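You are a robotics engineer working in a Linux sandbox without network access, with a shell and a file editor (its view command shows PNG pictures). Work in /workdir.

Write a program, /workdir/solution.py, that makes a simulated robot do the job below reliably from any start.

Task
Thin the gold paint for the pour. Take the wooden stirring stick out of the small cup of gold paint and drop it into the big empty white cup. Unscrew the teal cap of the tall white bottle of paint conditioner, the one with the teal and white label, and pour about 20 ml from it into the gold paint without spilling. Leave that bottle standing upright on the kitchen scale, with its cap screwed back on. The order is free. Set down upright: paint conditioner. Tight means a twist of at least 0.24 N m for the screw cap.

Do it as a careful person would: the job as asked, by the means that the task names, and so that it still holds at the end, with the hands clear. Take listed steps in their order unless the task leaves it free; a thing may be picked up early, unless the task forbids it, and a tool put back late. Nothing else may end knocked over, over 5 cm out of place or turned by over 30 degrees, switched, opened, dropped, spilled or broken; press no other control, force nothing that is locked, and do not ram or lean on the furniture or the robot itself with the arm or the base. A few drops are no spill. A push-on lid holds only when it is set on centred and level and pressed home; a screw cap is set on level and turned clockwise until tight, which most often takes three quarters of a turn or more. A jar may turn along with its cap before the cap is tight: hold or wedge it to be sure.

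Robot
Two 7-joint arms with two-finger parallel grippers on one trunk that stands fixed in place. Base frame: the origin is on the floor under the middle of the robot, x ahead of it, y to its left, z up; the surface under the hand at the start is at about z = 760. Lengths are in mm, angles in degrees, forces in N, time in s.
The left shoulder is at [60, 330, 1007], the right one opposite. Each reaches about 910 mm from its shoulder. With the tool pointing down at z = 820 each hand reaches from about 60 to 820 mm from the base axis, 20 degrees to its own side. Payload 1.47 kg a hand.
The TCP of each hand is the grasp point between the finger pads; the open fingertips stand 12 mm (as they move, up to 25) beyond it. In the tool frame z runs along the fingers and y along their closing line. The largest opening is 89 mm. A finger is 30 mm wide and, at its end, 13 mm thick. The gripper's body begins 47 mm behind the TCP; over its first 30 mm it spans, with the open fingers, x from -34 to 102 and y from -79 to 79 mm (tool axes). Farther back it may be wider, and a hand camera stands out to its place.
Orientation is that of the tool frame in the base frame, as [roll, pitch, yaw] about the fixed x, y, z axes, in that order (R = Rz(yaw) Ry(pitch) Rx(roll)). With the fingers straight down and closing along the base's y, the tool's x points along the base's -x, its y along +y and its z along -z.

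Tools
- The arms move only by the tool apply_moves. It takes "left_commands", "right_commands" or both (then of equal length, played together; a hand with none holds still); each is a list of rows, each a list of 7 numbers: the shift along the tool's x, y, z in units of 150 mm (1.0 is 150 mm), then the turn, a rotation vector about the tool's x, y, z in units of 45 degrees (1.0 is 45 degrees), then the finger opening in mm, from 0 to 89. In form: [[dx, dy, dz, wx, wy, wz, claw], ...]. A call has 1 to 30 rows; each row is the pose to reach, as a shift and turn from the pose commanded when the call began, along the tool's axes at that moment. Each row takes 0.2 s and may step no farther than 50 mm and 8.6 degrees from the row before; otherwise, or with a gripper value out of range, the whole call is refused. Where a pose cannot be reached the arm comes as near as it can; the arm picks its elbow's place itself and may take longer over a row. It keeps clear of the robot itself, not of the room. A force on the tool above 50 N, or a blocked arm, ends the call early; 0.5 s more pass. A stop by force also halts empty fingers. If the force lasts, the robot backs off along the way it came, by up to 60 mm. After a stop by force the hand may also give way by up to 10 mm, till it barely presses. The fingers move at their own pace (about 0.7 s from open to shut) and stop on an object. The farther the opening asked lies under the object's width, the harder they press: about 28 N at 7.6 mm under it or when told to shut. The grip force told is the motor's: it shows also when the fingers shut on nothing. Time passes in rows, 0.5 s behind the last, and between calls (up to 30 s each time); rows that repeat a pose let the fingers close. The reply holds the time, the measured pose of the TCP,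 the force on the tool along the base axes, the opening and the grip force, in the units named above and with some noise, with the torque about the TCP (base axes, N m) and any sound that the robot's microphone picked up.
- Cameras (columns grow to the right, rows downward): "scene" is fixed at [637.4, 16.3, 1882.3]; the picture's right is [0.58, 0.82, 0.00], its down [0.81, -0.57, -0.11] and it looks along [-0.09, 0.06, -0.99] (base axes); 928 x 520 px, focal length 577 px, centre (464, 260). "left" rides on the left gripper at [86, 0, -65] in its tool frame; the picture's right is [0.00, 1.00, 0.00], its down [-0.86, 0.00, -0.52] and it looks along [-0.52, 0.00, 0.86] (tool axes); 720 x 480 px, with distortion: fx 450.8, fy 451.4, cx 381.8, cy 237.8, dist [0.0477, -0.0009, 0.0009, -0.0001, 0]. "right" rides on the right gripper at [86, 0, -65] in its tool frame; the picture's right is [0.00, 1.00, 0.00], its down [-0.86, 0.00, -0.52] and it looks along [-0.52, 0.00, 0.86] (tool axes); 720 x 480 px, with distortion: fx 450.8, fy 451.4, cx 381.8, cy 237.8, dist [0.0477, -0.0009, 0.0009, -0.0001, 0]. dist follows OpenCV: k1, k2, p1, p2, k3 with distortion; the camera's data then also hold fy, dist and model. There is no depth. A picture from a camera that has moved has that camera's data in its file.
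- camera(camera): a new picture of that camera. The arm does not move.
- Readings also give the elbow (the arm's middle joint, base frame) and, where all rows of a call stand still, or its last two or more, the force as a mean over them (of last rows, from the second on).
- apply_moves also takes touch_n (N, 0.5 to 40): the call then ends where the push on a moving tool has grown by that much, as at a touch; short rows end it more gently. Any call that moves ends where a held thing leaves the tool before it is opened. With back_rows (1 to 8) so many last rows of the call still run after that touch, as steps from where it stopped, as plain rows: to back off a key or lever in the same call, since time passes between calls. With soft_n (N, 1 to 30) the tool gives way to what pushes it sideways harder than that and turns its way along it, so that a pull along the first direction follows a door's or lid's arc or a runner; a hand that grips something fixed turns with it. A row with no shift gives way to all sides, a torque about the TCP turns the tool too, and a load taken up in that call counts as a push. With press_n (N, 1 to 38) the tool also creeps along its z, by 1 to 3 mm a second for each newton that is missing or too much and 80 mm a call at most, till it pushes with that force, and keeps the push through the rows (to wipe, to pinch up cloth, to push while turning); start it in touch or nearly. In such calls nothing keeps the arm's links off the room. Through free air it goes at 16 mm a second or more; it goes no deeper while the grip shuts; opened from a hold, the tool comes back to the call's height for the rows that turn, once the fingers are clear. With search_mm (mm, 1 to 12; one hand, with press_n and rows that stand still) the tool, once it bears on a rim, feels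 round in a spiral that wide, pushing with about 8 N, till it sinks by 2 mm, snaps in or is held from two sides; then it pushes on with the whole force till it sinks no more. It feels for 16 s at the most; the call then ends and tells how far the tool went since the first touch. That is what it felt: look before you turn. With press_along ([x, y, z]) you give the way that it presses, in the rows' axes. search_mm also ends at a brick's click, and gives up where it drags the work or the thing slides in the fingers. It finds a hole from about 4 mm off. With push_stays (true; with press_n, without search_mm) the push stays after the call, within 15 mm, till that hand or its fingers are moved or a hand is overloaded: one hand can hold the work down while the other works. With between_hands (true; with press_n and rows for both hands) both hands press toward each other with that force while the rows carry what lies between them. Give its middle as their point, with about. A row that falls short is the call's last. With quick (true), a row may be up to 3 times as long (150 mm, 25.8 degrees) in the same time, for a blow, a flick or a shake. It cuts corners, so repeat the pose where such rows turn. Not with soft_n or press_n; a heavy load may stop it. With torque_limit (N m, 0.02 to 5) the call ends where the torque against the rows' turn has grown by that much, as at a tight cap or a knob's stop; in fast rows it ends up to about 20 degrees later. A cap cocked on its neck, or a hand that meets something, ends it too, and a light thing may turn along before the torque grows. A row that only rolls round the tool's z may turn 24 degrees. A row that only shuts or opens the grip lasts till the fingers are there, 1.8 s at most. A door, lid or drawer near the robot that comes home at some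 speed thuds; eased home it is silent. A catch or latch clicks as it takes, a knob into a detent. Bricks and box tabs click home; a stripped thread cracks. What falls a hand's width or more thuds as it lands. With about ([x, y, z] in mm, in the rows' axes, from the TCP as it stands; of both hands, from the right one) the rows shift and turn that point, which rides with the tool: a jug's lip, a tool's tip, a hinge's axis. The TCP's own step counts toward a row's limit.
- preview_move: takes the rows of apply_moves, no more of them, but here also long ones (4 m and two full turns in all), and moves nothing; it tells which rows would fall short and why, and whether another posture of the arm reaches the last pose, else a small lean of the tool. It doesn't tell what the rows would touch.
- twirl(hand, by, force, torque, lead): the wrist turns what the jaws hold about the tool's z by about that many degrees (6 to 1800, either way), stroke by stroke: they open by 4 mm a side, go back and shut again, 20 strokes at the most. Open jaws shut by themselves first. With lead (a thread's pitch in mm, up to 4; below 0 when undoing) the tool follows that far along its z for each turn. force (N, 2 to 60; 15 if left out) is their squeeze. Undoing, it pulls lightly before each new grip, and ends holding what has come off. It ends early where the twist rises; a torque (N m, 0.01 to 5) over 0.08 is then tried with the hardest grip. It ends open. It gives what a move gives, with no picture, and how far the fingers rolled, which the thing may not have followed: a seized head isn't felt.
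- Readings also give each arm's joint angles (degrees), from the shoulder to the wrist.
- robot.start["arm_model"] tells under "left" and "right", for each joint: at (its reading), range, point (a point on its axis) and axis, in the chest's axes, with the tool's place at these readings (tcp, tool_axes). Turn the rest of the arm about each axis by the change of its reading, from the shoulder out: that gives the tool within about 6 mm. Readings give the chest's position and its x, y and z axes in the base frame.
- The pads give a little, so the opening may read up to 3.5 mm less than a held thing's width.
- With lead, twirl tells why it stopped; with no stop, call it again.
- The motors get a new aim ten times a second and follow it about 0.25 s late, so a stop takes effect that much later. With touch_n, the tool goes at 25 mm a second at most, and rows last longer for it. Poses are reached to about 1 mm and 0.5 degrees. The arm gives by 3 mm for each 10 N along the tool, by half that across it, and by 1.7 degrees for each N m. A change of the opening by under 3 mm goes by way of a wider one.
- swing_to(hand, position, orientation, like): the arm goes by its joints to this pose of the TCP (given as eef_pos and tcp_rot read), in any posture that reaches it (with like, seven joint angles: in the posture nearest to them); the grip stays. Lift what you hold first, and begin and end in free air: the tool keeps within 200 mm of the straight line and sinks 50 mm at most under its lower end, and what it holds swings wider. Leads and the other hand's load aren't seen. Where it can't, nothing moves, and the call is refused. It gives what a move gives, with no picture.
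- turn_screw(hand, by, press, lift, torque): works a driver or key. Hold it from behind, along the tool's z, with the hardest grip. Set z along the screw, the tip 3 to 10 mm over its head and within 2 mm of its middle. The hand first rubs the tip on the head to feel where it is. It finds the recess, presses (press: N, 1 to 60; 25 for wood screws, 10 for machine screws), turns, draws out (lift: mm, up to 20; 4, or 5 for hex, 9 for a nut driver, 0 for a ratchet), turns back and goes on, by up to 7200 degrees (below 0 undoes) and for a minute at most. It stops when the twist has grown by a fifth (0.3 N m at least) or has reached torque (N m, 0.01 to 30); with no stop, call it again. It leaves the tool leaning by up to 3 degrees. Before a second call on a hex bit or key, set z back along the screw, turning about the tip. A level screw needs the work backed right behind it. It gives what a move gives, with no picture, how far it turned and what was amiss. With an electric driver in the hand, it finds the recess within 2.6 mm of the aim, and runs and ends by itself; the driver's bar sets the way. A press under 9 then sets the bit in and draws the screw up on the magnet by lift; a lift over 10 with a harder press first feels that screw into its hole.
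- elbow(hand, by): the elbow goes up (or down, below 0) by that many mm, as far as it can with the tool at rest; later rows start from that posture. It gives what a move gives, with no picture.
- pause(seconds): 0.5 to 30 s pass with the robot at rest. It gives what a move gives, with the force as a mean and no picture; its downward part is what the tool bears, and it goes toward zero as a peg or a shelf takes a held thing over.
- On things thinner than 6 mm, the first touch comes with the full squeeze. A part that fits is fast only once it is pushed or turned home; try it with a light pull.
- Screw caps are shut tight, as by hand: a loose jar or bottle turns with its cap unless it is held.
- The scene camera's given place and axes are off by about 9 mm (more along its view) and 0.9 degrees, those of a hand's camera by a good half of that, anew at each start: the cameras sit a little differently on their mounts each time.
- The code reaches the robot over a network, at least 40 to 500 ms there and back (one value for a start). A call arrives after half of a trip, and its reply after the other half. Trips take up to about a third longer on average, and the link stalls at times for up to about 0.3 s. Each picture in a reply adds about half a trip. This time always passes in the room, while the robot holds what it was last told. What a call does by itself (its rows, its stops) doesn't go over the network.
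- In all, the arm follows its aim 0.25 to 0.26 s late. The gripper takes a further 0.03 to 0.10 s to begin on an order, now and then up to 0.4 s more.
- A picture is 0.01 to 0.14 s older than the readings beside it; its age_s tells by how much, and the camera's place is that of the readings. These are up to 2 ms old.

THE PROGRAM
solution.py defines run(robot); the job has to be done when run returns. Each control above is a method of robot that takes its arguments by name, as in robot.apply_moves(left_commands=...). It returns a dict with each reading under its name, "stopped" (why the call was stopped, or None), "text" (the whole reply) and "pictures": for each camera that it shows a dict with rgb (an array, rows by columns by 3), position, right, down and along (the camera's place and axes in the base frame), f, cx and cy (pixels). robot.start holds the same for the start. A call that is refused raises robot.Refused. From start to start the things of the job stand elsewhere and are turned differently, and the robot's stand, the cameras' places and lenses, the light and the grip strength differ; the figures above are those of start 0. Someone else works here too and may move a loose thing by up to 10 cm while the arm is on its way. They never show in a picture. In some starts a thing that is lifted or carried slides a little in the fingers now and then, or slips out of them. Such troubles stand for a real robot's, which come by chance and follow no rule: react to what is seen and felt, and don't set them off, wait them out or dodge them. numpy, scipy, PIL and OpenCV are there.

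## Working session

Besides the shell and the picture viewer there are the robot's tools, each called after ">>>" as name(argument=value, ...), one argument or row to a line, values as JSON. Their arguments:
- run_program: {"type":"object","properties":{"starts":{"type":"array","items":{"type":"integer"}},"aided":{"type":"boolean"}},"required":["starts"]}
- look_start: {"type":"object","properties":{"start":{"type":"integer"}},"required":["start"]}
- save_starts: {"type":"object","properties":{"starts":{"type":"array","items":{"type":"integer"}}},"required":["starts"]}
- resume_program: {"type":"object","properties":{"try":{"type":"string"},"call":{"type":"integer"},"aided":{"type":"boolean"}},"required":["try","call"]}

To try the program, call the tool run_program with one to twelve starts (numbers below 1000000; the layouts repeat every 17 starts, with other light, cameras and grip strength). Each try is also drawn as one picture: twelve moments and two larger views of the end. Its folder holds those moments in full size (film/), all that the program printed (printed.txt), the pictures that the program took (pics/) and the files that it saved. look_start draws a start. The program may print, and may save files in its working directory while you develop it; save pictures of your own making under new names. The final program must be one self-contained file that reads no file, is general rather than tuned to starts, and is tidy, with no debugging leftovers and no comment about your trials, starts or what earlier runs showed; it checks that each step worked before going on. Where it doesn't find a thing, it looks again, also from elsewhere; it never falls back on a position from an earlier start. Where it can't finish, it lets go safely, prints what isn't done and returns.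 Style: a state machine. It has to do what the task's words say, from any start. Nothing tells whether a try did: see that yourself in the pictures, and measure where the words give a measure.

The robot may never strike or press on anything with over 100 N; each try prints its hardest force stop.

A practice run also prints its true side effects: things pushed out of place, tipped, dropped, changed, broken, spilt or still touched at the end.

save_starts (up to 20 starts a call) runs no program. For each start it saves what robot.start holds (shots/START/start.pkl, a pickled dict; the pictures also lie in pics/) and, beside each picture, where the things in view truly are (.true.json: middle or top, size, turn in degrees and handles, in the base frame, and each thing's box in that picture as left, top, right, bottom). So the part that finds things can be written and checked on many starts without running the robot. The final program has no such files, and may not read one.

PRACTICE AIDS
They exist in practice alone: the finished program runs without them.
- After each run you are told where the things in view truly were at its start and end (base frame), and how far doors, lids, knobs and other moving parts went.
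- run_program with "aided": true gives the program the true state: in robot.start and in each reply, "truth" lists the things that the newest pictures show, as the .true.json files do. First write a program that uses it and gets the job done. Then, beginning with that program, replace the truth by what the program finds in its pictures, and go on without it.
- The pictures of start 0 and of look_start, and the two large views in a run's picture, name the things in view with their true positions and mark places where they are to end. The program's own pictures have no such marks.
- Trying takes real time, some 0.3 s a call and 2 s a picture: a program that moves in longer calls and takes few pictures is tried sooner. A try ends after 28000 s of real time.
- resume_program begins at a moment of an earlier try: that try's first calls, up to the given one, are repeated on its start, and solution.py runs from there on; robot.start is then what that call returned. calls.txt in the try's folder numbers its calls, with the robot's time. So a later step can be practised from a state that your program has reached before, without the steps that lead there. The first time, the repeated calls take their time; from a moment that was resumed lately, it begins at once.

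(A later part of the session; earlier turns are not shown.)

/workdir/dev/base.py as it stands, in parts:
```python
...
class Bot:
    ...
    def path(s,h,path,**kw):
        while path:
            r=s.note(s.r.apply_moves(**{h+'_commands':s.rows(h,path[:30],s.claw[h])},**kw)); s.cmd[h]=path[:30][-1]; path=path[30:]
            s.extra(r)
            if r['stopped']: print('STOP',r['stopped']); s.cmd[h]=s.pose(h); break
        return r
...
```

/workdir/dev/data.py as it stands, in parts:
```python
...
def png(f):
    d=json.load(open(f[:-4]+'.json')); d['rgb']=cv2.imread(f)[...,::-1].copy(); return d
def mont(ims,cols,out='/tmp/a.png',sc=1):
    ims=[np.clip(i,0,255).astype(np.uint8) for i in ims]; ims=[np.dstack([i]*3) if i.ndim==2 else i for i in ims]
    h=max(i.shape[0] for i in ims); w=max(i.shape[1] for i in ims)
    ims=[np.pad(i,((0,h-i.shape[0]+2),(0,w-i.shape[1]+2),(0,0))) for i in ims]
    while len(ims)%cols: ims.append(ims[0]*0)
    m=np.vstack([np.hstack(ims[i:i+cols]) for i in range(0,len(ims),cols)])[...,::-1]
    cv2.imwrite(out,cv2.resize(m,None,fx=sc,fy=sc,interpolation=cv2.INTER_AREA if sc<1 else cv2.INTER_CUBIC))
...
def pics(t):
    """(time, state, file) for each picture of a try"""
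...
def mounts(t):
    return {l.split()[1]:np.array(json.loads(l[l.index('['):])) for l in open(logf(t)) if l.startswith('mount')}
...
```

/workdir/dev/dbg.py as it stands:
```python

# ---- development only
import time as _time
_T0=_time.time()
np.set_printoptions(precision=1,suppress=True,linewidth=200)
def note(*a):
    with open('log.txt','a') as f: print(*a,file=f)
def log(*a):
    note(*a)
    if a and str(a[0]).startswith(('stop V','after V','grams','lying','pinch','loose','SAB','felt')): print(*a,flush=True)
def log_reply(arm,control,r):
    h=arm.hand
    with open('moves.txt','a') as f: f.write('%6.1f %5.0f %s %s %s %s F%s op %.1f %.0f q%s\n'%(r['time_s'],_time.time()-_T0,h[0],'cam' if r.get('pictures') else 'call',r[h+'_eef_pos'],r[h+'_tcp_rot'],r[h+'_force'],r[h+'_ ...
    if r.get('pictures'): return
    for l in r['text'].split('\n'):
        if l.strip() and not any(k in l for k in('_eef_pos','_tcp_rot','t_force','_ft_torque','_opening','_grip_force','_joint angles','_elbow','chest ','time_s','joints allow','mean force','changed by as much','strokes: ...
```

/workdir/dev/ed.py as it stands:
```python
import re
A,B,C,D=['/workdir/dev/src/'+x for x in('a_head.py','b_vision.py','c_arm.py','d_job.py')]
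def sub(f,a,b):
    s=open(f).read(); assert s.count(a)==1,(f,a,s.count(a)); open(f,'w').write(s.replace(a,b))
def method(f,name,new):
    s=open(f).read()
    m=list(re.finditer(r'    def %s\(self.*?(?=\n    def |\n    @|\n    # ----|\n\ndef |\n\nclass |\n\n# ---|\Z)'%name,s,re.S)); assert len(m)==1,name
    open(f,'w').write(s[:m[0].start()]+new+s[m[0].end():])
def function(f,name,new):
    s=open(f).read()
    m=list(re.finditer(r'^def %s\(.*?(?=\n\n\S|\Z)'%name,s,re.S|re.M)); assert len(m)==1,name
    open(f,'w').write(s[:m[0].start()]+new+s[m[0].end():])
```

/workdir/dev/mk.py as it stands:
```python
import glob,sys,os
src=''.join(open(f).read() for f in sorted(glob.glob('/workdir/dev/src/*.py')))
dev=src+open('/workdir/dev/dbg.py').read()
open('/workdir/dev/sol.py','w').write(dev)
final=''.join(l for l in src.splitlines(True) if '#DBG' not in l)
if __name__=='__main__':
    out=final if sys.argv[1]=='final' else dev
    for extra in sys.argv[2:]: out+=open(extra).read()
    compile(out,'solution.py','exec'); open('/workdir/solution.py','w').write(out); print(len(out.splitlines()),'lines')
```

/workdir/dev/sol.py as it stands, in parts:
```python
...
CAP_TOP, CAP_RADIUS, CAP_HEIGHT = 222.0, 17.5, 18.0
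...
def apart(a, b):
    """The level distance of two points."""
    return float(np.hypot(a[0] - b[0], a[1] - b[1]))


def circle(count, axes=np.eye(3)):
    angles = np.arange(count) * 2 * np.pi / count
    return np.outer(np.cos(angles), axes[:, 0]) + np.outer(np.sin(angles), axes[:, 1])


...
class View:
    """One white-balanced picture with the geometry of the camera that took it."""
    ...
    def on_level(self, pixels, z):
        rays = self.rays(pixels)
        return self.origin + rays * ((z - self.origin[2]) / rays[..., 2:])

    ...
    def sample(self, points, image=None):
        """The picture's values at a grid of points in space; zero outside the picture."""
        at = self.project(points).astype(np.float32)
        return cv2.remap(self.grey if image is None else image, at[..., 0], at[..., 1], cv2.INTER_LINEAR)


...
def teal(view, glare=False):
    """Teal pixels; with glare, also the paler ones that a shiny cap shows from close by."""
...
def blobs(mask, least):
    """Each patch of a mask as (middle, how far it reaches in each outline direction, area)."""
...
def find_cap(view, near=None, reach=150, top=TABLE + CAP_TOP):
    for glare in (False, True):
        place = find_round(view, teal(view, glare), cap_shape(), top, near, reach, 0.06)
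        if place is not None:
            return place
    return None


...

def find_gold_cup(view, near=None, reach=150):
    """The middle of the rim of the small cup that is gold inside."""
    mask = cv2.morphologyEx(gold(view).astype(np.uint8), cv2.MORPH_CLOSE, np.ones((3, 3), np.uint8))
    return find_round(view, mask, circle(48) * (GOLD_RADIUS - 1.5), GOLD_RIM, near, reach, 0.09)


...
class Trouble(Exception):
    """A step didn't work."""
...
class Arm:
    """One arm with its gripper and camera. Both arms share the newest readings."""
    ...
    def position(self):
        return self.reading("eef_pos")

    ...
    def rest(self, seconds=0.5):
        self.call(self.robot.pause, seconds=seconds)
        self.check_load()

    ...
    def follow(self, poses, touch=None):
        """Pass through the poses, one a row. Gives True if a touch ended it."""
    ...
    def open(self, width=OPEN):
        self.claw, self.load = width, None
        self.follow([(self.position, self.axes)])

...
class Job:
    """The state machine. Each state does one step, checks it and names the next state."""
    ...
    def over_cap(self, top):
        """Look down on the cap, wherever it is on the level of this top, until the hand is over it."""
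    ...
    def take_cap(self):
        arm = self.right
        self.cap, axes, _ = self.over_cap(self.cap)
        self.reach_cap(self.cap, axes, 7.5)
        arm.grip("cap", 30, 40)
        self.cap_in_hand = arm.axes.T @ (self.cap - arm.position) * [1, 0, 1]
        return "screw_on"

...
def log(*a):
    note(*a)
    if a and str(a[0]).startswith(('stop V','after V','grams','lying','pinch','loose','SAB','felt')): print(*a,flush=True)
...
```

View /tmp/a.png

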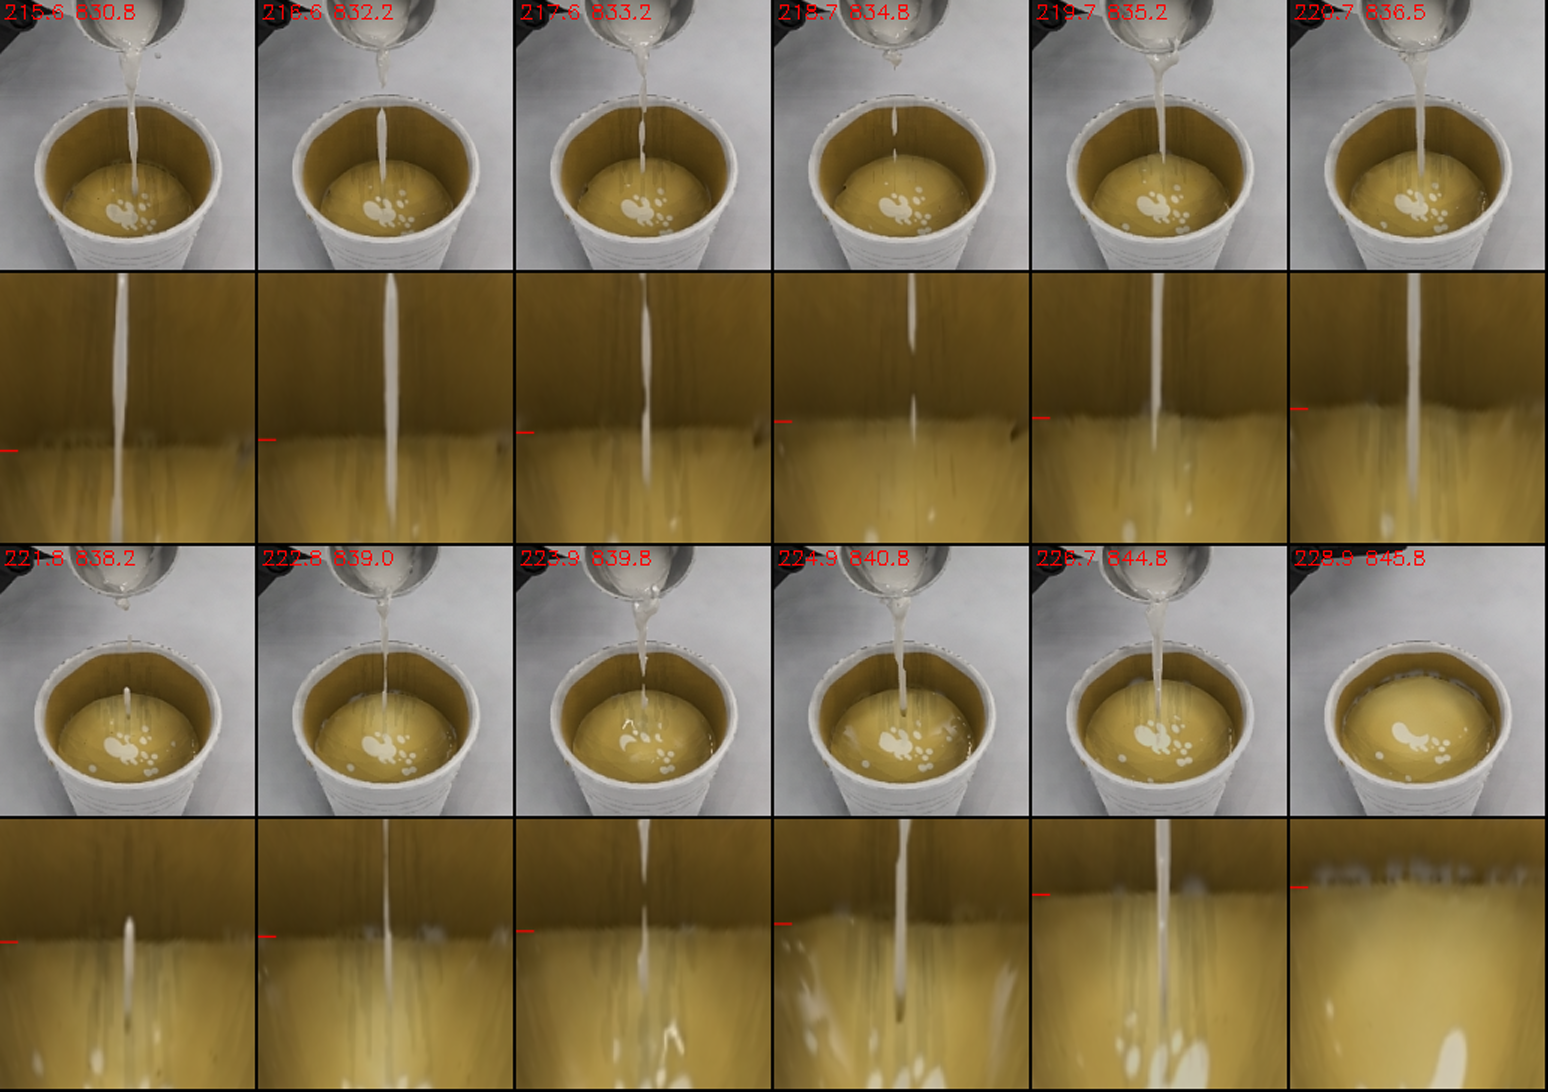

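```bash
cd /workdir/dev; python3 - <<'E'
import mk
from sol import *
from data import *
fs=sorted(glob.glob('/workdir/runs/014_start32/pics/*right.png'))
ims=[]
for f in fs[-18:]:
    v=View(png(f)); b=min(blobs(teal(v,True),900),key=lambda b:np.linalg.norm(b[0]-[380,220])); c=b[0]
    r=int(np.sqrt(b[2])*0.8)
    ims.append(cv2.resize(cv2.getRectSubPix(v.rgb,(2*r,2*r),tuple(map(float,c))),(150,150)))
mont(ims[::2]+ims[1::2],9,'/tmp/b.png')
E
```

```text
(no output)
```

View /tmp/b.png

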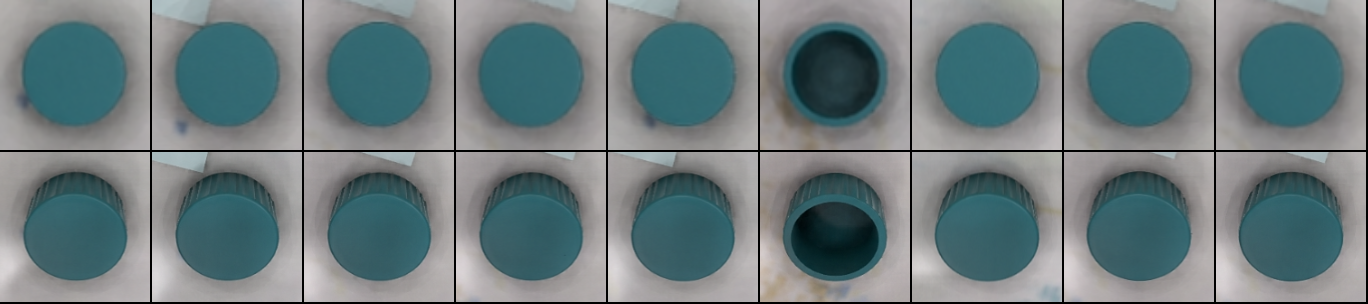

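```bash
cd /workdir/dev; python3 - <<'E'
import sys; sys.path.insert(0,'/workdir/dev')
from ed import *
sub(B,'''def find_gold_cup(''','''def shows_hollow(view, top):
    """Whether a cap lies upside down: its middle is then much darker than its edge."""
    edge, middle = (np.median(view.sample(top + circle(40)[None] * radius)) for radius in (CAP_RADIUS - 1.5, 11))
    shows_hollow.d = middle / edge  #DBG
    return middle < 0.62 * edge


def find_gold_cup(''')
sub(D,'''        self.cap, axes, _ = self.over_cap(self.cap)
''','''        self.cap, axes, view = self.over_cap(self.cap)
        if shows_hollow(view, self.cap):
            raise Trouble("the cap lies upside down")
''')
E
cat > x_sab.py <<'E'

KEYS={351.9:100,331.2:101,353.2:102,311.5:103,341.4:104,341.7:105,339.4:106,344.9:107,337.0:108,345.3:109,329.6:110,301.9:111,323.7:112,336.8:113,340.3:114,359.4:115}
def let_slip(arm,secs=1.0):
    load=arm.load; log('SAB drop',load,arm.position)
    arm.open(89 if load=='bottle' else 50); arm.rest(secs); arm.claw=0.0; arm.follow([(arm.position,arm.axes)]*2); arm.load=load
def hook(cls,name,cond,act):
    old=getattr(cls,name); st={'done':False}
    def new(self,*a,**k):
        if not st['done'] and cond(self,*a,**k):
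            st['done']=True; act(self,*a,**k)
        return old(self,*a,**k)
    setattr(cls,name,new)
def part(share):
    def act(arm,position,*a,**k):
        p=arm.position+(np.array(position)-arm.position)*share
        (Arm.carry if arm.load=='bottle' else Arm.move)(arm,p); let_slip(arm)
    return act
def run(robot):
    global WANTED
    k=KEYS.get(round(robot.start['left_eef_pos'][0],1)); job=Job(robot); print('case',k)
    far=lambda a,p,d=100: apart(a.position,p)>d
    if k==100: hook(Arm,'move',lambda a,*r,**kw:a.load=='stick',part(0.4))
    if k==101: hook(Arm,'move',lambda a,p,*r,**kw:a.load=='stick' and far(a,p),part(0.1))
    if k in(102,112): hook(Arm,'move',lambda a,p,*r,**kw:a.load=='stick' and far(a,p),part(0.45))
    if k in(103,113): hook(Arm,'move',lambda a,p,*r,**kw:a.load=='stick' and far(a,p),part(0.7))
    if k==104: hook(Arm,'carry',lambda a,p,*r,**kw:far(a,p,60),part(0.1))
    if k==105: hook(Arm,'carry',lambda a,p,*r,**kw:not job.capped and far(a,p) and a.position[0]>660,part(0.5))
    if k==106: hook(Arm,'carry',lambda a,p,*r,**kw:not job.capped,part(0.3))
    if k==107: hook(Arm,'move',lambda a,p,*r,**kw:a.load=='cap',part(0.5))
    if k==108: hook(Arm,'move',lambda a,p,*r,**kw:a.load=='cap' and far(a,p),part(0.6))
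    if k==109: hook(Arm,'move',lambda a,p,*r,**kw:a.load=='cap' and job.pours and far(a,p),part(0.5))
    if k==110:
        old=Job.dose
        def dose(self):
            global WANTED
            WANTED=12.0 if self.pours==1 else 20.0
            old(self); WANTED=20.0
        Job.dose=dose
    if k==111:
        def fail(self): raise Trouble('forced')
        Job.pour=fail
    with warnings.catch_warnings():
        warnings.simplefilter("ignore")
        job.run()
E
python3 - <<'E'
import mk
from sol import *
from data import *
fs=sorted(glob.glob('/workdir/runs/014_start32/pics/*right.png'))
M=np.array([3.441, 5.064, 13.226, 0.337, 0.177, -0.268])
for f in fs[-18:][1::2]:
    v=View(png(f),M); c=find_cap(v,np.array([650,-170,778.]),130,778); print(shows_hollow(v,c),round(shows_hollow.d,2),end='; ')
for t in sorted(glob.glob('/workdir/runs/012_start*')):
    t=os.path.basename(t); f=[p for p in pics(t) if p[1]=='take_cap'][-1][2]; v=View(png(f),mounts(t)['right'])
    c=find_cap(v,v.on_level(np.array([380,300.]),778),130,778); print(shows_hollow(v,c),round(shows_hollow.d,2),end='; ')
E
python3 mk.py dev x_sab.py
```

```text
False 0.97; False 0.96; False 0.97; False 0.97; False 0.96; True 0.36; False 0.97; False 0.97; False 0.97; False 1.0; False 0.97; False 1.02; False 0.98; False 0.96; False 0.98; False 1.01; False 1.08; False 0.99; False 1.01; False 1.01; False 1.09; 1570 lines
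```

>>> run_program(
  starts=[100,101,102,103,104,105,106,107,108,109,110,111],
)

```text
start 100: the program ran to its end; ended at 362 s after 258 calls; force stops 0; side effects: none; picture: runs/015_start100/film.png
truly, at the start (base frame, mm): gold stirring stick middle [860.0, 72.0, 852.0], turned -145.0 degrees; big cup middle [502.0, -198.0, 819.0], turned 81.0 degrees; paint conditioner bottle middle [403.0, 189.0, 869.0], turned 26.0 degrees; gold paint cup middle [874.0, 82.0, 829.0], turned -90.0 degrees; kitchen scale pan top [538.0, 20.0, 778.0], turned -90.0 degrees; screw cap middle [403.0, 189.0, 973.0], turned 26.0 degrees; kitchen scale tare button middle [434.0, -35.0, 779.0], slid to -0.0 (shut 0.0, open 2.0); kitchen scale middle [520.0, 20.0, 769.0], turned -90.0 degrees
truly, at the end (base frame, mm): gold stirring stick middle [519.0, -192.0, 817.0], turned 17.0 degrees; big cup middle [502.0, -198.0, 819.0], turned 81.0 degrees; paint conditioner bottle middle [537.0, 19.0, 887.0], turned 51.0 degrees; gold paint cup middle [873.0, 81.0, 829.0], turned -90.0 degrees; screw cap middle [537.0, 19.0, 991.0], turned -118.0 degrees; kitchen scale tare button middle [434.0, -35.0, 779.0], slid to -0.0 (shut 0.0, open 2.0); kitchen scale middle [520.0, 20.0, 769.0], turned -90.0 degrees
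truly, parts that move: kitchen scale tare button slides from 0 (shut) to 2 (open) mm: -0 at the start, -0 to -0 on the way, -0 at the end; gold paint flip lid turns from 0 (shut) to 150 (open) degrees: -0 at the start, -0 to -0 on the way, -0 at the end; hair dryer switch slides from 0 (shut) to 20 (open) mm: -0 at the start, -0 to -0 on the way, -0 at the end
case 100
SAB drop stick [824.9  48.  909.9]
grams [624, 624]
stop V 20.7 r 1.1 period 1.2 rem -1.6 after 21 s
after V 19.5
grams [602, 602]
felt in [-0.3 -1.4  0.3]
grams [606, 606]
Done, with 22 ml poured.

start 101: the program ran to its end; ended at 273 s after 156 calls; force stops 0; side effects: none; picture: runs/015_start101/film.png
truly, at the start (base frame, mm): gold stirring stick middle [810.0, 22.0, 852.0], turned -145.0 degrees; big cup middle [480.0, -220.0, 819.0], turned -17.0 degrees; paint conditioner bottle middle [386.0, 250.0, 869.0], turned -62.0 degrees; gold paint cup middle [824.0, 32.0, 829.0], turned -90.0 degrees; kitchen scale pan top [488.0, -30.0, 778.0], turned -90.0 degrees; screw cap middle [386.0, 250.0, 973.0], turned -62.0 degrees; kitchen scale tare button middle [384.0, -85.0, 779.0], slid to -0.0 (shut 0.0, open 2.0); kitchen scale middle [470.0, -30.0, 769.0], turned -90.0 degrees
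truly, at the end (base frame, mm): gold stirring stick middle [404.0, -390.0, 761.0], turned 40.0 degrees; big cup middle [480.0, -220.0, 819.0], turned -17.0 degrees; paint conditioner bottle middle [386.0, 250.0, 869.0], turned -62.0 degrees; gold paint cup middle [824.0, 32.0, 829.0], turned -90.0 degrees; kitchen scale pan top [488.0, -30.0, 778.0], turned -90.0 degrees; screw cap middle [386.0, 250.0, 973.0], turned -62.0 degrees; small cup middle [615.0, -525.0, 789.0], turned -90.0 degrees
truly, parts that move: kitchen scale tare button slides from 0 (shut) to 2 (open) mm: -0 at the start, -0 to -0 on the way, -0 at the end; gold paint flip lid turns from 0 (shut) to 150 (open) degrees: -0 at the start, -0 to -0 on the way, -0 at the end; hair dryer switch slides from 0 (shut) to 20 (open) mm: -0 at the start, -0 to -0 on the way, -0 at the end
case 101
SAB drop stick [ 347.7 -453.1 1115.9]
drop_stick: the stick slipped out of the fingers
lying (array([ 450., -420.,  778.]), array([ 0.9,  0.5, -0. ])) 0.9907562
lying (array([ 429., -427.,  778.]), array([ 0.9,  0.5, -0. ])) 0.9946578
lying (array([ 428., -428.,  778.]), array([ 0.9,  0.5, -0. ])) 0.9946221
pinch [ 450.2 -417.1  786. ] [ 0.5 -0.1 -0.4]
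pick_up_stick: the fingers didn't close on the stick
lying (array([ 448., -414.,  778.]), array([ 0.8,  0.5, -0. ])) 0.99154127
lying (array([ 427., -421.,  778.]), array([ 0.8,  0.5, -0. ])) 0.99409354
lying (array([ 426., -422.,  778.]), array([ 0.8,  0.5, -0. ])) 0.9943843
pinch [ 446.1 -405.7  786.5] [-0.1  0.4  0. ]
pick_up_stick: the fingers didn't close on the stick
lying (array([ 442., -404.,  778.]), array([ 0.8,  0.6, -0. ])) 0.9922413
lying (array([ 421., -413.,  778.]), array([ 0.8,  0.6, -0. ])) 0.9946659
lying (array([ 420., -412.,  778.]), array([ 0.8,  0.6, -0. ])) 0.9946556
pinch [ 439.8 -398.6  785.7] [ 0.   0.3 -0.3]
pick_up_stick: the fingers didn't close on the stick
lying (array([ 438., -396.,  778.]), array([ 0.8,  0.6, -0. ])) 0.9930175
lying (array([ 415., -403.,  778.]), array([ 0.8,  0.6, -0. ])) 0.99487084
lying (array([ 414., -404.,  778.]), array([ 0.8,  0.6, -0. ])) 0.9952919
pinch [ 432.4 -392.1  785.9] [-0.2  0.1  0.4]
pick_up_stick: the fingers didn't close on the stick
lying (array([ 436., -392.,  778.]), array([ 0.8,  0.6, -0. ])) 0.9928513
lying (array([ 413., -401.,  778.]), array([ 0.8,  0.6, -0. ])) 0.9957409
lying (array([ 412., -402.,  778.]), array([ 0.8,  0.6, -0. ])) 0.9955489
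pinch [ 430.  -385.3  785.7] [-0.3 -0.3  0.9]
pick_up_stick: the fingers didn't close on the stick
Giving up at the step 'pick_up_stick'.
Not done: stick in the big cup, 20 ml poured, bottle on the scale, cap screwed on.

start 102: the program ran to its end; ended at 238 s after 156 calls; force stops 0; side effects: none; picture: runs/015_start102/film.png
truly, at the start (base frame, mm): gold stirring stick middle [860.0, 72.0, 852.0], turned -145.0 degrees; big cup middle [385.0, -171.0, 819.0], turned 158.0 degrees; paint conditioner bottle middle [485.0, 176.0, 869.0], turned 9.0 degrees; gold paint cup middle [874.0, 82.0, 829.0], turned -90.0 degrees; kitchen scale pan top [538.0, 20.0, 778.0], turned -90.0 degrees; screw cap middle [485.0, 176.0, 973.0], turned 9.0 degrees; kitchen scale tare button middle [434.0, -35.0, 779.0], slid to -0.0 (shut 0.0, open 2.0)
truly, at the end (base frame, mm): gold stirring stick middle [470.0, -382.0, 761.0], turned 11.0 degrees; big cup middle [385.0, -171.0, 819.0], turned 158.0 degrees; paint conditioner bottle middle [485.0, 176.0, 869.0], turned 9.0 degrees; gold paint cup middle [874.0, 82.0, 829.0], turned -90.0 degrees; kitchen scale pan top [538.0, 20.0, 778.0], turned -90.0 degrees; screw cap middle [485.0, 176.0, 973.0], turned 9.0 degrees
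truly, parts that move: kitchen scale tare button slides from 0 (shut) to 2 (open) mm: -0 at the start, -0 to -0 on the way, -0 at the end; gold paint flip lid turns from 0 (shut) to 150 (open) degrees: -0 at the start, -0 to -0 on the way, -0 at the end; hair dryer switch slides from 0 (shut) to 20 (open) mm: -0 at the start, -0 to -0 on the way, -0 at the end
case 102
SAB drop stick [ 353.7 -349.9 1099.2]
drop_stick: the stick slipped out of the fingers
lying (array([ 438., -324.,  778.]), array([ 0.9,  0.5, -0. ])) 0.9934635
lying (array([ 437., -305.,  778.]), array([ 0.9,  0.5, -0. ])) 0.9945613
lying (array([ 434., -306.,  778.]), array([ 0.9,  0.5, -0. ])) 0.9941627
pinch [ 457.4 -293.9  785.7] [-0.2 -0.4  0.1]
pick_up_stick: the fingers didn't close on the stick
lying (array([ 446., -340.,  778.]), array([ 0.9,  0.4, -0. ])) 0.9950105
lying (array([ 443., -323.,  778.]), array([ 0.9,  0.5, -0. ])) 0.9931504
lying (array([ 444., -320.,  778.]), array([ 0.9,  0.4, -0. ])) 0.99340045
pinch [ 465.3 -308.4  785.3] [0.5 0.3 0.7]
pick_up_stick: the fingers didn't close on the stick
lying (array([ 452., -354.,  778.]), array([ 0.9,  0.3, -0. ])) 0.9945087
lying (array([ 451., -335.,  778.]), array([ 0.9,  0.3, -0. ])) 0.99449813
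lying (array([ 450., -334.,  778.]), array([ 0.9,  0.3, -0. ])) 0.9940534
pinch [ 474.6 -327.1  785.5] [-0.5  0.2 -0.1]
pick_up_stick: the fingers didn't close on the stick
lying (array([ 456., -370.,  778.]), array([ 0.9,  0.3, -0. ])) 0.99355793
lying (array([ 457., -351.,  778.]), array([ 0.9,  0.3, -0. ])) 0.99331075
lying (array([ 458., -350.,  778.]), array([ 0.9,  0.3, -0. ])) 0.9939938
pinch [ 482.1 -341.6  785.6] [-0.1 -0.6 -0.2]
pick_up_stick: the fingers didn't close on the stick
lying (array([ 462., -384.,  778.]), array([ 1. ,  0.3, -0. ])) 0.9947254
lying (array([ 463., -365.,  778.]), array([ 1. ,  0.3, -0. ])) 0.99465036
lying (array([ 464., -364.,  778.]), array([ 1. ,  0.3, -0. ])) 0.9942712
pinch [ 489.3 -356.8  785.7] [ 0.6 -0.4  0.5]
pick_up_stick: the fingers didn't close on the stick
Giving up at the step 'pick_up_stick'.
Not done: stick in the big cup, 20 ml poured, bottle on the scale, cap screwed on.

start 103: the program ran to its end; ended at 140 s after 116 calls; force stops 0; side effects: none; picture: runs/015_start103/film.png
truly, at the start (base frame, mm): gold stirring stick middle [810.0, 22.0, 852.0], turned -145.0 degrees; big cup middle [419.0, -191.0, 819.0], turned 103.0 degrees; paint conditioner bottle middle [375.0, 363.0, 869.0], turned 2.0 degrees; gold paint cup middle [824.0, 32.0, 829.0], turned -90.0 degrees; kitchen scale pan top [488.0, -30.0, 778.0], turned -90.0 degrees; screw cap middle [375.0, 363.0, 973.0], turned 2.0 degrees; kitchen scale tare button middle [384.0, -85.0, 779.0], slid to -0.0 (shut 0.0, open 2.0); kitchen scale middle [470.0, -30.0, 769.0], turned -90.0 degrees
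truly, at the end (base frame, mm): gold stirring stick middle [499.0, -166.0, 761.0], turned -141.0 degrees; big cup middle [418.0, -191.0, 819.0], turned 104.0 degrees; paint conditioner bottle middle [375.0, 363.0, 869.0], turned 2.0 degrees; gold paint cup middle [824.0, 32.0, 829.0], turned -90.0 degrees; kitchen scale pan top [488.0, -30.0, 778.0], turned -90.0 degrees; screw cap middle [375.0, 363.0, 973.0], turned 2.0 degrees; small cup middle [615.0, -525.0, 789.0], turned -90.0 degrees
truly, parts that move: kitchen scale tare button slides from 0 (shut) to 2 (open) mm: -0 at the start, -0 to -0 on the way, -0 at the end; gold paint flip lid turns from 0 (shut) to 150 (open) degrees: -0 at the start, -0 to -0 on the way, -0 at the end; hair dryer switch slides from 0 (shut) to 20 (open) mm: -0 at the start, -0 to -0 on the way, -0 at the end
case 103
SAB drop stick [ 520.2 -132.  1064.2]
drop_stick: the stick slipped out of the fingers
lying (array([ 506., -148.,  778.]), array([-0.8, -0.6, -0. ])) 0.9918546
lying (array([ 505., -163.,  778.]), array([-0.8, -0.6, -0. ])) 0.9875104
lying (array([ 504., -164.,  778.]), array([-0.8, -0.6, -0. ])) 0.9885183
pick_up_stick: the stick lies too near a cup
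lying (array([ 506., -148.,  778.]), array([-0.8, -0.6, -0. ])) 0.9914905
lying (array([ 505., -163.,  778.]), array([-0.8, -0.6, -0. ])) 0.9863202
lying (array([ 504., -164.,  778.]), array([-0.8, -0.6, -0. ])) 0.9859652
pick_up_stick: the stick lies too near a cup
lying (array([ 506., -148.,  778.]), array([-0.8, -0.6, -0. ])) 0.99125916
lying (array([ 505., -163.,  778.]), array([-0.8, -0.6, -0. ])) 0.98725003
lying (array([ 504., -164.,  778.]), array([-0.8, -0.6, -0. ])) 0.9879332
pick_up_stick: the stick lies too near a cup
lying (array([ 506., -148.,  778.]), array([-0.8, -0.6, -0. ])) 0.9915782
lying (array([ 503., -163.,  778.]), array([-0.8, -0.6, -0. ])) 0.98406535
lying (array([ 504., -164.,  778.]), array([-0.8, -0.6, -0. ])) 0.988272
pick_up_stick: the stick lies too near a cup
lying (array([ 506., -148.,  778.]), array([-0.8, -0.6, -0. ])) 0.9918747
lying (array([ 505., -163.,  778.]), array([-0.8, -0.6, -0. ])) 0.986435
lying (array([ 504., -164.,  778.]), array([-0.8, -0.6, -0. ])) 0.9857039
pick_up_stick: the stick lies too near a cup
Giving up at the step 'pick_up_stick'.
Not done: stick in the big cup, 20 ml poured, bottle on the scale, cap screwed on.

start 104: the program ran to its end; ended at 171 s after 131 calls; force stops 0; side effects: none; picture: runs/015_start104/film.png
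truly, at the start (base frame, mm): gold stirring stick middle [810.0, 23.0, 852.0], turned -145.0 degrees; big cup middle [601.0, -331.0, 819.0], turned -11.0 degrees; paint conditioner bottle middle [429.0, 348.0, 869.0], turned 68.0 degrees; gold paint cup middle [824.0, 32.0, 829.0], turned -90.0 degrees; kitchen scale pan top [488.0, -30.0, 778.0], turned -90.0 degrees; screw cap middle [429.0, 348.0, 973.0], turned 68.0 degrees; kitchen scale tare button middle [384.0, -85.0, 779.0], slid to -0.0 (shut 0.0, open 2.0); kitchen scale middle [470.0, -30.0, 769.0], turned -90.0 degrees
truly, at the end (base frame, mm): gold stirring stick middle [600.0, -332.0, 821.0], turned 7.0 degrees; big cup middle [601.0, -331.0, 819.0], turned -11.0 degrees; paint conditioner bottle middle [434.0, 302.0, 869.0], turned 77.0 degrees; gold paint cup middle [824.0, 32.0, 829.0], turned -90.0 degrees; kitchen scale pan top [488.0, -30.0, 778.0], turned -90.0 degrees; screw cap middle [434.0, 302.0, 973.0], turned 77.0 degrees; small cup middle [615.0, -525.0, 789.0], turned -90.0 degrees
truly, parts that move: kitchen scale tare button slides from 0 (shut) to 2 (open) mm: -0 at the start, -0 to -0 on the way, -0 at the end; gold paint flip lid turns from 0 (shut) to 150 (open) degrees: -0 at the start, -0 to -0 on the way, -0 at the end; hair dryer switch slides from 0 (shut) to 20 (open) mm: -0 at the start, -0 to -0 on the way, -0 at the end
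case 104
set_on_scale: the bottle slipped out of the fingers
SAB drop bottle [437.  312.4 961.4]
set_on_scale: the bottle slipped out of the fingers
recover_bottle: the hand met something beside the bottle
recover_bottle: the hand met something beside the bottle
recover_bottle: the hand met something beside the bottle
recover_bottle: the hand met something beside the bottle
recover_bottle: the hand met something beside the bottle
Giving up at the step 'recover_bottle'.
Not done: 20 ml poured, bottle on the scale, cap screwed on.

start 105: the program ran to its end; ended at 554 s after 366 calls; force stops 0; side effects: canvas was pushed out of place; riser was pushed out of place; riser was pushed out of place; riser was pushed out of place; riser was pushed out of place; picture: runs/015_start105/film.png
truly, at the start (base frame, mm): gold stirring stick middle [760.0, 22.0, 852.0], turned -145.0 degrees; big cup middle [501.0, -423.0, 819.0], turned -117.0 degrees; paint conditioner bottle middle [412.0, 171.0, 869.0], turned 154.0 degrees; gold paint cup middle [774.0, 32.0, 829.0], turned -90.0 degrees; kitchen scale pan top [438.0, -30.0, 778.0], turned -90.0 degrees; screw cap middle [412.0, 171.0, 973.0], turned 154.0 degrees; kitchen scale tare button middle [334.0, -85.0, 779.0], slid to -0.0 (shut 0.0, open 2.0); kitchen scale middle [420.0, -30.0, 769.0], turned -90.0 degrees
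truly, at the end (base frame, mm): gold stirring stick middle [520.0, -429.0, 818.0], turned -13.0 degrees; big cup middle [501.0, -423.0, 819.0], turned -117.0 degrees; paint conditioner bottle middle [438.0, -32.0, 887.0], turned -171.0 degrees; gold paint cup middle [822.0, 131.0, 829.0], turned -119.0 degrees; screw cap middle [438.0, -32.0, 991.0], turned -179.0 degrees; kitchen scale tare button middle [334.0, -85.0, 779.0], slid to -0.0 (shut 0.0, open 2.0); kitchen scale middle [420.0, -30.0, 769.0], turned -90.0 degrees
truly, parts that move: kitchen scale tare button slides from 0 (shut) to 2 (open) mm: -0 at the start, -0 to -0 on the way, -0 at the end; gold paint flip lid turns from 0 (shut) to 150 (open) degrees: -0 at the start, -0 to -0 on the way, -0 at the end; hair dryer switch slides from 0 (shut) to 20 (open) mm: -0 at the start, -0 to -0 on the way, -0 at the end
case 105
set_on_scale: the bottle slipped out of the fingers
grams [624, 624]
carry_to_paint: the gold paint has been moved
carry_to_paint: the gold paint has been moved
carry_to_paint: the gold paint has been moved
carry_to_paint: the bottle slipped out of the fingers
grams [624, 624]
stop V 21.5 r 1.1 period 1.5 rem -2.5 after 22 s
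after V 22.4
grams [600, 600]
grams [604, 604]
Done, with 24 ml poured.

start 106: the program ran to its end; ended at 488 s after 243 calls; force stops 0; side effects: none; picture: runs/015_start106/film.png
truly, at the start (base frame, mm): gold stirring stick middle [810.0, 22.0, 852.0], turned -145.0 degrees; big cup middle [557.0, -330.0, 819.0], turned -179.0 degrees; paint conditioner bottle middle [375.0, 260.0, 869.0], turned -146.0 degrees; gold paint cup middle [824.0, 32.0, 829.0], turned -90.0 degrees; kitchen scale pan top [488.0, -30.0, 778.0], turned -90.0 degrees; screw cap middle [375.0, 260.0, 973.0], turned -146.0 degrees; kitchen scale tare button middle [384.0, -85.0, 779.0], slid to -0.0 (shut 0.0, open 2.0); kitchen scale middle [470.0, -30.0, 769.0], turned -90.0 degrees
truly, at the end (base frame, mm): gold stirring stick middle [576.0, -330.0, 818.0], turned -2.0 degrees; big cup middle [557.0, -330.0, 819.0], turned -179.0 degrees; paint conditioner bottle middle [490.0, -31.0, 887.0], turned -137.0 degrees; gold paint cup middle [824.0, 32.0, 829.0], turned -90.0 degrees; screw cap middle [490.0, -31.0, 991.0], turned -127.0 degrees; kitchen scale tare button middle [384.0, -85.0, 779.0], slid to -0.0 (shut 0.0, open 2.0); kitchen scale middle [470.0, -30.0, 769.0], turned -90.0 degrees
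truly, parts that move: kitchen scale tare button slides from 0 (shut) to 2 (open) mm: -0 at the start, -0 to -0 on the way, -0 at the end; gold paint flip lid turns from 0 (shut) to 150 (open) degrees: -0 at the start, -0 to -0 on the way, -0 at the end; hair dryer switch slides from 0 (shut) to 20 (open) mm: -0 at the start, -0 to -0 on the way, -0 at the end
case 106
grams [624, 624]
SAB drop bottle [488.1 -27.8 923.7]
stop V 20.5 r 1.3 period 2.2 rem -1.9 after 28 s
after V 18.8
grams [603, 603]
grams [608, 608]
Done, with 21 ml poured.

start 107: the program ran to its end; ended at 389 s after 178 calls; force stops 0; side effects: none; picture: runs/015_start107/film.png
truly, at the start (base frame, mm): gold stirring stick middle [760.0, 22.0, 852.0], turned -145.0 degrees; big cup middle [438.0, -271.0, 819.0], turned 146.0 degrees; paint conditioner bottle middle [339.0, 156.0, 869.0], turned -44.0 degrees; gold paint cup middle [774.0, 32.0, 829.0], turned -90.0 degrees; kitchen scale pan top [438.0, -30.0, 778.0], turned -90.0 degrees; screw cap middle [339.0, 156.0, 973.0], turned -44.0 degrees; kitchen scale tare button middle [334.0, -85.0, 779.0], slid to -0.0 (shut 0.0, open 2.0); kitchen scale middle [420.0, -30.0, 769.0], turned -90.0 degrees
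truly, at the end (base frame, mm): gold stirring stick middle [437.0, -271.0, 821.0], turned 31.0 degrees; big cup middle [438.0, -271.0, 819.0], turned 146.0 degrees; paint conditioner bottle middle [438.0, -33.0, 887.0], turned -14.0 degrees; gold paint cup middle [774.0, 32.0, 829.0], turned -90.0 degrees; screw cap middle [438.0, -33.0, 995.0], turned 140.0 degrees; kitchen scale middle [420.0, -30.0, 769.0], turned -90.0 degrees; kitchen scale tare button middle [334.0, -85.0, 779.0], slid to -0.0 (shut 0.0, open 2.0); small cup middle [565.0, -525.0, 789.0], turned -90.0 degrees
truly, parts that move: kitchen scale tare button slides from 0 (shut) to 2 (open) mm: -0 at the start, -0 to -0 on the way, -0 at the end; gold paint flip lid turns from 0 (shut) to 150 (open) degrees: -0 at the start, -0 to -0 on the way, -0 at the end; hair dryer switch slides from 0 (shut) to 20 (open) mm: -0 at the start, -0 to -0 on the way, -0 at the end
case 107
SAB drop cap [ 439.2  -31.7 1028. ]
put_cap_down: the cap slipped out of the fingers
unscrew: the cap hasn't come off
unscrew: the cap hasn't come off
unscrew: the cap hasn't come off
unscrew: the cap hasn't come off
unscrew: the cap hasn't come off
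Giving up at the step 'unscrew'.
Not done: 20 ml poured, cap screwed on.

start 108: the program ran to its end; ended at 299 s after 163 calls; force stops 0; side effects: none; picture: runs/015_start108/film.png
truly, at the start (base frame, mm): gold stirring stick middle [810.0, 23.0, 852.0], turned -145.0 degrees; big cup middle [566.0, -343.0, 819.0], turned 62.0 degrees; paint conditioner bottle middle [339.0, 163.0, 869.0], turned 123.0 degrees; gold paint cup middle [824.0, 32.0, 829.0], turned -90.0 degrees; kitchen scale pan top [488.0, -30.0, 778.0], turned -90.0 degrees; screw cap middle [339.0, 163.0, 973.0], turned 123.0 degrees; kitchen scale tare button middle [384.0, -85.0, 779.0], slid to -0.0 (shut 0.0, open 2.0); kitchen scale middle [470.0, -30.0, 769.0], turned -90.0 degrees
truly, at the end (base frame, mm): gold stirring stick middle [567.0, -344.0, 821.0], turned 33.0 degrees; big cup middle [566.0, -343.0, 819.0], turned 62.0 degrees; paint conditioner bottle middle [489.0, -33.0, 887.0], turned 163.0 degrees; gold paint cup middle [824.0, 32.0, 829.0], turned -90.0 degrees; screw cap middle [489.0, -33.0, 995.0], turned -43.0 degrees; kitchen scale middle [470.0, -30.0, 769.0], turned -90.0 degrees; kitchen scale tare button middle [384.0, -85.0, 779.0], slid to -0.0 (shut 0.0, open 2.0); small cup middle [615.0, -525.0, 789.0], turned -90.0 degrees
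truly, parts that move: kitchen scale tare button slides from 0 (shut) to 2 (open) mm: -0 at the start, -0 to -0 on the way, -0 at the end; gold paint flip lid turns from 0 (shut) to 150 (open) degrees: -0 at the start, -0 to -0 on the way, -0 at the end; hair dryer switch slides from 0 (shut) to 20 (open) mm: -0 at the start, -0 to -0 on the way, -0 at the end
case 108
unscrew: the cap hasn't come off
unscrew: the cap hasn't come off
unscrew: the cap hasn't come off
unscrew: the cap hasn't come off
unscrew: the cap hasn't come off
Giving up at the step 'unscrew'.
Not done: 20 ml poured, cap screwed on.

start 109: the program ran to its end; ended at 539 s after 323 calls; force stops 4, the hardest at 57 N; side effects: none; picture: runs/015_start109/film.png
truly, at the start (base frame, mm): gold stirring stick middle [860.0, 23.0, 852.0], turned -145.0 degrees; big cup middle [602.0, -368.0, 819.0], turned 20.0 degrees; paint conditioner bottle middle [541.0, 209.0, 869.0], turned 178.0 degrees; gold paint cup middle [874.0, 32.0, 829.0], turned -90.0 degrees; kitchen scale pan top [538.0, -30.0, 778.0], turned -90.0 degrees; screw cap middle [541.0, 209.0, 973.0], turned 178.0 degrees; kitchen scale tare button middle [434.0, -85.0, 779.0], slid to -0.0 (shut 0.0, open 2.0); kitchen scale middle [520.0, -30.0, 769.0], turned -90.0 degrees
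truly, at the end (base frame, mm): gold stirring stick middle [621.0, -369.0, 818.0], turned -3.0 degrees; big cup middle [602.0, -368.0, 819.0], turned 20.0 degrees; paint conditioner bottle middle [541.0, -16.0, 887.0], turned -160.0 degrees; gold paint cup middle [875.0, 29.0, 829.0], turned -91.0 degrees; screw cap middle [504.0, -108.0, 787.0], turned 0.0 degrees; kitchen scale tare button middle [434.0, -85.0, 779.0], slid to -0.0 (shut 0.0, open 2.0); kitchen scale middle [520.0, -30.0, 769.0], turned -90.0 degrees
truly, parts that move: kitchen scale tare button slides from 0 (shut) to 2 (open) mm: -0 at the start, -0 to -0 on the way, -0 at the end; gold paint flip lid turns from 0 (shut) to 150 (open) degrees: -0 at the start, -0 to -0 on the way, -0 at the end; hair dryer switch slides from 0 (shut) to 20 (open) mm: -0 at the start, -0 to -0 on the way, -0 at the end
case 109
grams [624, 624]
stop V 15.9 r 1.8 period 2.0 rem 0.8 after 12 s
after V 15.9
grams [605, 605]
SAB drop cap [ 500.1 -111.  1079. ]
screw_on: the cap slipped out of the fingers
loose cap [485.4 -95.8 778. ]
grams [609, 609]
carry_to_paint: the bottle slipped out of the fingers
grams [609, 609]
stop V 21.1 r 0.0 period 1.0 rem -2.3 after 0 s
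after V 21.5
grams [606, 606]
take_cap: the right arm was stopped (stopped in row 7 (right hand): the force on the tool passed its limit at 50 N (the readings are from after the stop) (hand on the other arm); the commanded pose is now the measured one)
take_cap: the right arm was stopped (stopped in row 3 (right hand): the force on the tool passed its limit at 52 N (the readings are from after the stop) (hand on the other arm); the commanded pose is now the measured one)
take_cap: the right arm was stopped (stopped in row 3 (right hand): the force on the tool passed its limit at 54 N (the readings are from after the stop) (hand on the other arm); the commanded pose is now the measured one)
take_cap: the right arm was stopped (stopped in row 2 (right hand): the force on the tool passed its limit at 57 N (the readings are from after the stop) (hand on the other arm); the commanded pose is now the measured one)
take_cap: the right arm fell short of a pose
Giving up at the step 'take_cap'.
let_go: the right arm fell short of a pose
Not done: cap screwed on.

start 110: the program ran to its end; ended at 448 s after 301 calls; force stops 0; side effects: none; picture: runs/015_start110/film.png
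truly, at the start (base frame, mm): gold stirring stick middle [810.0, 73.0, 852.0], turned -145.0 degrees; big cup middle [503.0, -326.0, 819.0], turned -7.0 degrees; paint conditioner bottle middle [367.0, 233.0, 869.0], turned -69.0 degrees; gold paint cup middle [824.0, 82.0, 829.0], turned -90.0 degrees; kitchen scale pan top [488.0, 20.0, 778.0], turned -90.0 degrees; screw cap middle [367.0, 233.0, 973.0], turned -69.0 degrees; kitchen scale tare button middle [384.0, -35.0, 779.0], slid to -0.0 (shut 0.0, open 2.0); kitchen scale middle [470.0, 20.0, 769.0], turned -90.0 degrees
truly, at the end (base frame, mm): gold stirring stick middle [482.0, -326.0, 818.0], turned -178.0 degrees; big cup middle [503.0, -326.0, 819.0], turned -7.0 degrees; paint conditioner bottle middle [489.0, 19.0, 887.0], turned -42.0 degrees; gold paint cup middle [824.0, 82.0, 829.0], turned -90.0 degrees; screw cap middle [489.0, 19.0, 991.0], turned -41.0 degrees; kitchen scale tare button middle [384.0, -35.0, 779.0], slid to -0.0 (shut 0.0, open 2.0); kitchen scale middle [470.0, 20.0, 769.0], turned -90.0 degrees
truly, parts that move: kitchen scale tare button slides from 0 (shut) to 2 (open) mm: -0 at the start, -0 to -0 on the way, -0 at the end; gold paint flip lid turns from 0 (shut) to 150 (open) degrees: -0 at the start, -0 to -0 on the way, -0 at the end; hair dryer switch slides from 0 (shut) to 20 (open) mm: -0 at the start, -0 to -0 on the way, -0 at the end
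case 110
grams [624, 624]
stop V 12.5 r 1.2 period 1.4 rem -1.4 after 17 s
after V 12.8
grams [610, 610]
stop V 19.2 r 1.1 period 1.4 rem -0.3 after 4 s
after V 18.4
grams [604, 604]
grams [608, 608]
Done, with 20 ml poured.

start 111: the program ran to its end; ended at 281 s after 152 calls; force stops 0; side effects: none; picture: runs/015_start111/film.png
truly, at the start (base frame, mm): gold stirring stick middle [810.0, 72.0, 852.0], turned -145.0 degrees; big cup middle [428.0, -185.0, 819.0], turned 82.0 degrees; paint conditioner bottle middle [403.0, 320.0, 869.0], turned -78.0 degrees; gold paint cup middle [824.0, 82.0, 829.0], turned -90.0 degrees; kitchen scale pan top [488.0, 20.0, 778.0], turned -90.0 degrees; screw cap middle [403.0, 320.0, 973.0], turned -78.0 degrees; kitchen scale tare button middle [384.0, -35.0, 779.0], slid to -0.0 (shut 0.0, open 2.0); kitchen scale middle [470.0, 20.0, 769.0], turned -90.0 degrees
truly, at the end (base frame, mm): gold stirring stick middle [407.0, -193.0, 819.0], turned -159.0 degrees; big cup middle [428.0, -185.0, 819.0], turned 82.0 degrees; paint conditioner bottle middle [488.0, 19.0, 887.0], turned -67.0 degrees; gold paint cup middle [824.0, 82.0, 829.0], turned -90.0 degrees; kitchen scale middle [470.0, 20.0, 769.0], turned -90.0 degrees; small cup middle [615.0, -475.0, 789.0], turned -90.0 degrees
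truly, parts that move: kitchen scale tare button slides from 0 (shut) to 2 (open) mm: -0 at the start, -0 to -0 on the way, -0 at the end; gold paint flip lid turns from 0 (shut) to 150 (open) degrees: -0 at the start, -0 to -0 on the way, -0 at the end; hair dryer switch slides from 0 (shut) to 20 (open) mm: -0 at the start, -0 to -0 on the way, -0 at the end
case 111
grams [624, 624]
pour: forced
pour: forced
pour: forced
pour: forced
pour: forced
Giving up at the step 'pour'.
Not done: 20 ml poured, cap screwed on, bottle on the scale.
```

```bash
cd /workdir/runs; show(){ awk -v a=$2 -v b=$3 '$1>=a && $1<=b' 015_start$1/moves.txt | sed 's/ q\[.*//; s/ call//' | awk '{$2=""; print}'; }; for k in 104 105; do echo "#### $k"; grep -vE "^dose|^mount" 015_start$k/log.txt | cut -c1-130 | head -60 | tr '\n' ';' | cut -c1-2000; echo; done
```

```text
#### 104
== calibrate 0.0;== take_stick 26.5;gold [824.6  32.2 858. ] level 832.0 stick (array([ 785.1,    4.9,  898.8, -144.8,   56.4,   48.7]), 0.4809329250466766);== drop_stick 54.4;big cup [ 602. -332.  878.];== take_bottle 78.6;bottle [429.1 344.3 760. ] [  0.8  -1.5 137.2];bottle [427.8 348.8 760. ] [-1.2  0.4 65.2];== set_on_scale 107.2;== recover_bottle 109.2;bottle [430.7 351.2 778. ] [ 0.3  3.3 66.3];== set_on_scale 130.7;SAB drop bottle [437.  312.4 961.4];== recover_bottle 137.3;== recover_bottle 144.3;== recover_bottle 148.7;== recover_bottle 152.9;== recover_bottle 157.3;

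#### 105
== calibrate 0.0;== take_stick 29.4;gold [773.9  30.9 858. ] level 832.0 stick (array([ 734. ,    3.5,  899.4, -144.9,   55.9,   47.3]), 0.7266084287471333);== drop_stick 54.5;big cup [ 500. -422.  878.];== take_bottle 74.4;bottle [412.1 172.5 760. ] [ -0.2   7.3 129.5];bottle [412.2 173.  760. ] [ 1.9 -1.8 71.1];== set_on_scale 102.0;== recover_bottle 106.4;bottle [419.9 103.2 778. ] [-0.6 -0.7 64.4];== set_on_scale 130.8;set down [439.5 -32.  923.8] 85.2;== unscrew 142.6;cap [ 438.4  -33.9 1000. ] 1001.6877830334653;hold [  1.2  -2.7 -17.6];   >> 202.2 fingers rolled: -510.0;   >> 202.2 stopped: it has come off its thread and is still held;== put_cap_down 202.2;cap down [ 426.9 -190.4  784.7];== weigh 218.4;grams [624, 624];== carry_to_paint 229.2;hold [ 0.  0. -1.];spout [774.   30.8 858. ] -34.7257854259926;== carry_to_paint 253.2;spout [832.2  36.  858. ] -30.83900680715936;== carry_to_paint 266.6;spout [851.4  27.4 858. ] -28.918785697623196;== carry_to_paint 279.9;spout [870.7  12.9 858. ] -23.354397858028335;== recover_bottle 295.4;bottle [836.7 131.  800. ] [ 0.5 -1.9 66.8];== set_on_scale 322.5;set down [441.2 -30.2 906.9] 84.8;== weigh 345.1;grams [624, 624];== carry_to_paint 348.8;hold [ 0.  -0.  -0.9];spout [821.4 129.1 858. ] -26.771159124718274;== pour 382.6;aim [821.5 129.1 858. ] [-94.8   1.8   3.1] 0.9906343;stop V 21.5 r 1.1 period 1.5 rem -2.5 after 22 s;== stand_up 418.9;after V 22.4;== set_on_scale 427.9;set down [437.2 -30.3 910.8] 83.1;== weigh 452.7;grams [600, 600];== take_cap 456.4;cap [ 424.4 -191.4  778. ] 779.0765333326115;== screw_on 474.0;hold [ 0.1 -0.2 -5. ];mouth [437.1 -33.1 997. ] 0.9628865 held (array([-2. ,  0.2,  7.4,  0.2]), 0.8639519744128806) [-1.5  0.   7.8] [437.1 -30.2 905.2;touched True [-0.3  0.   0.2];== tighten 494.4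;   >> 531.5 fingers rolled: 358.0;   >> 531.5 stopped: the twist at the wrist rose to the torque asked for;cap [ 436.7  -33.4 1000. ] 1001.3278700310923;tight 1001.3278700310923 1001.332661285099;
```

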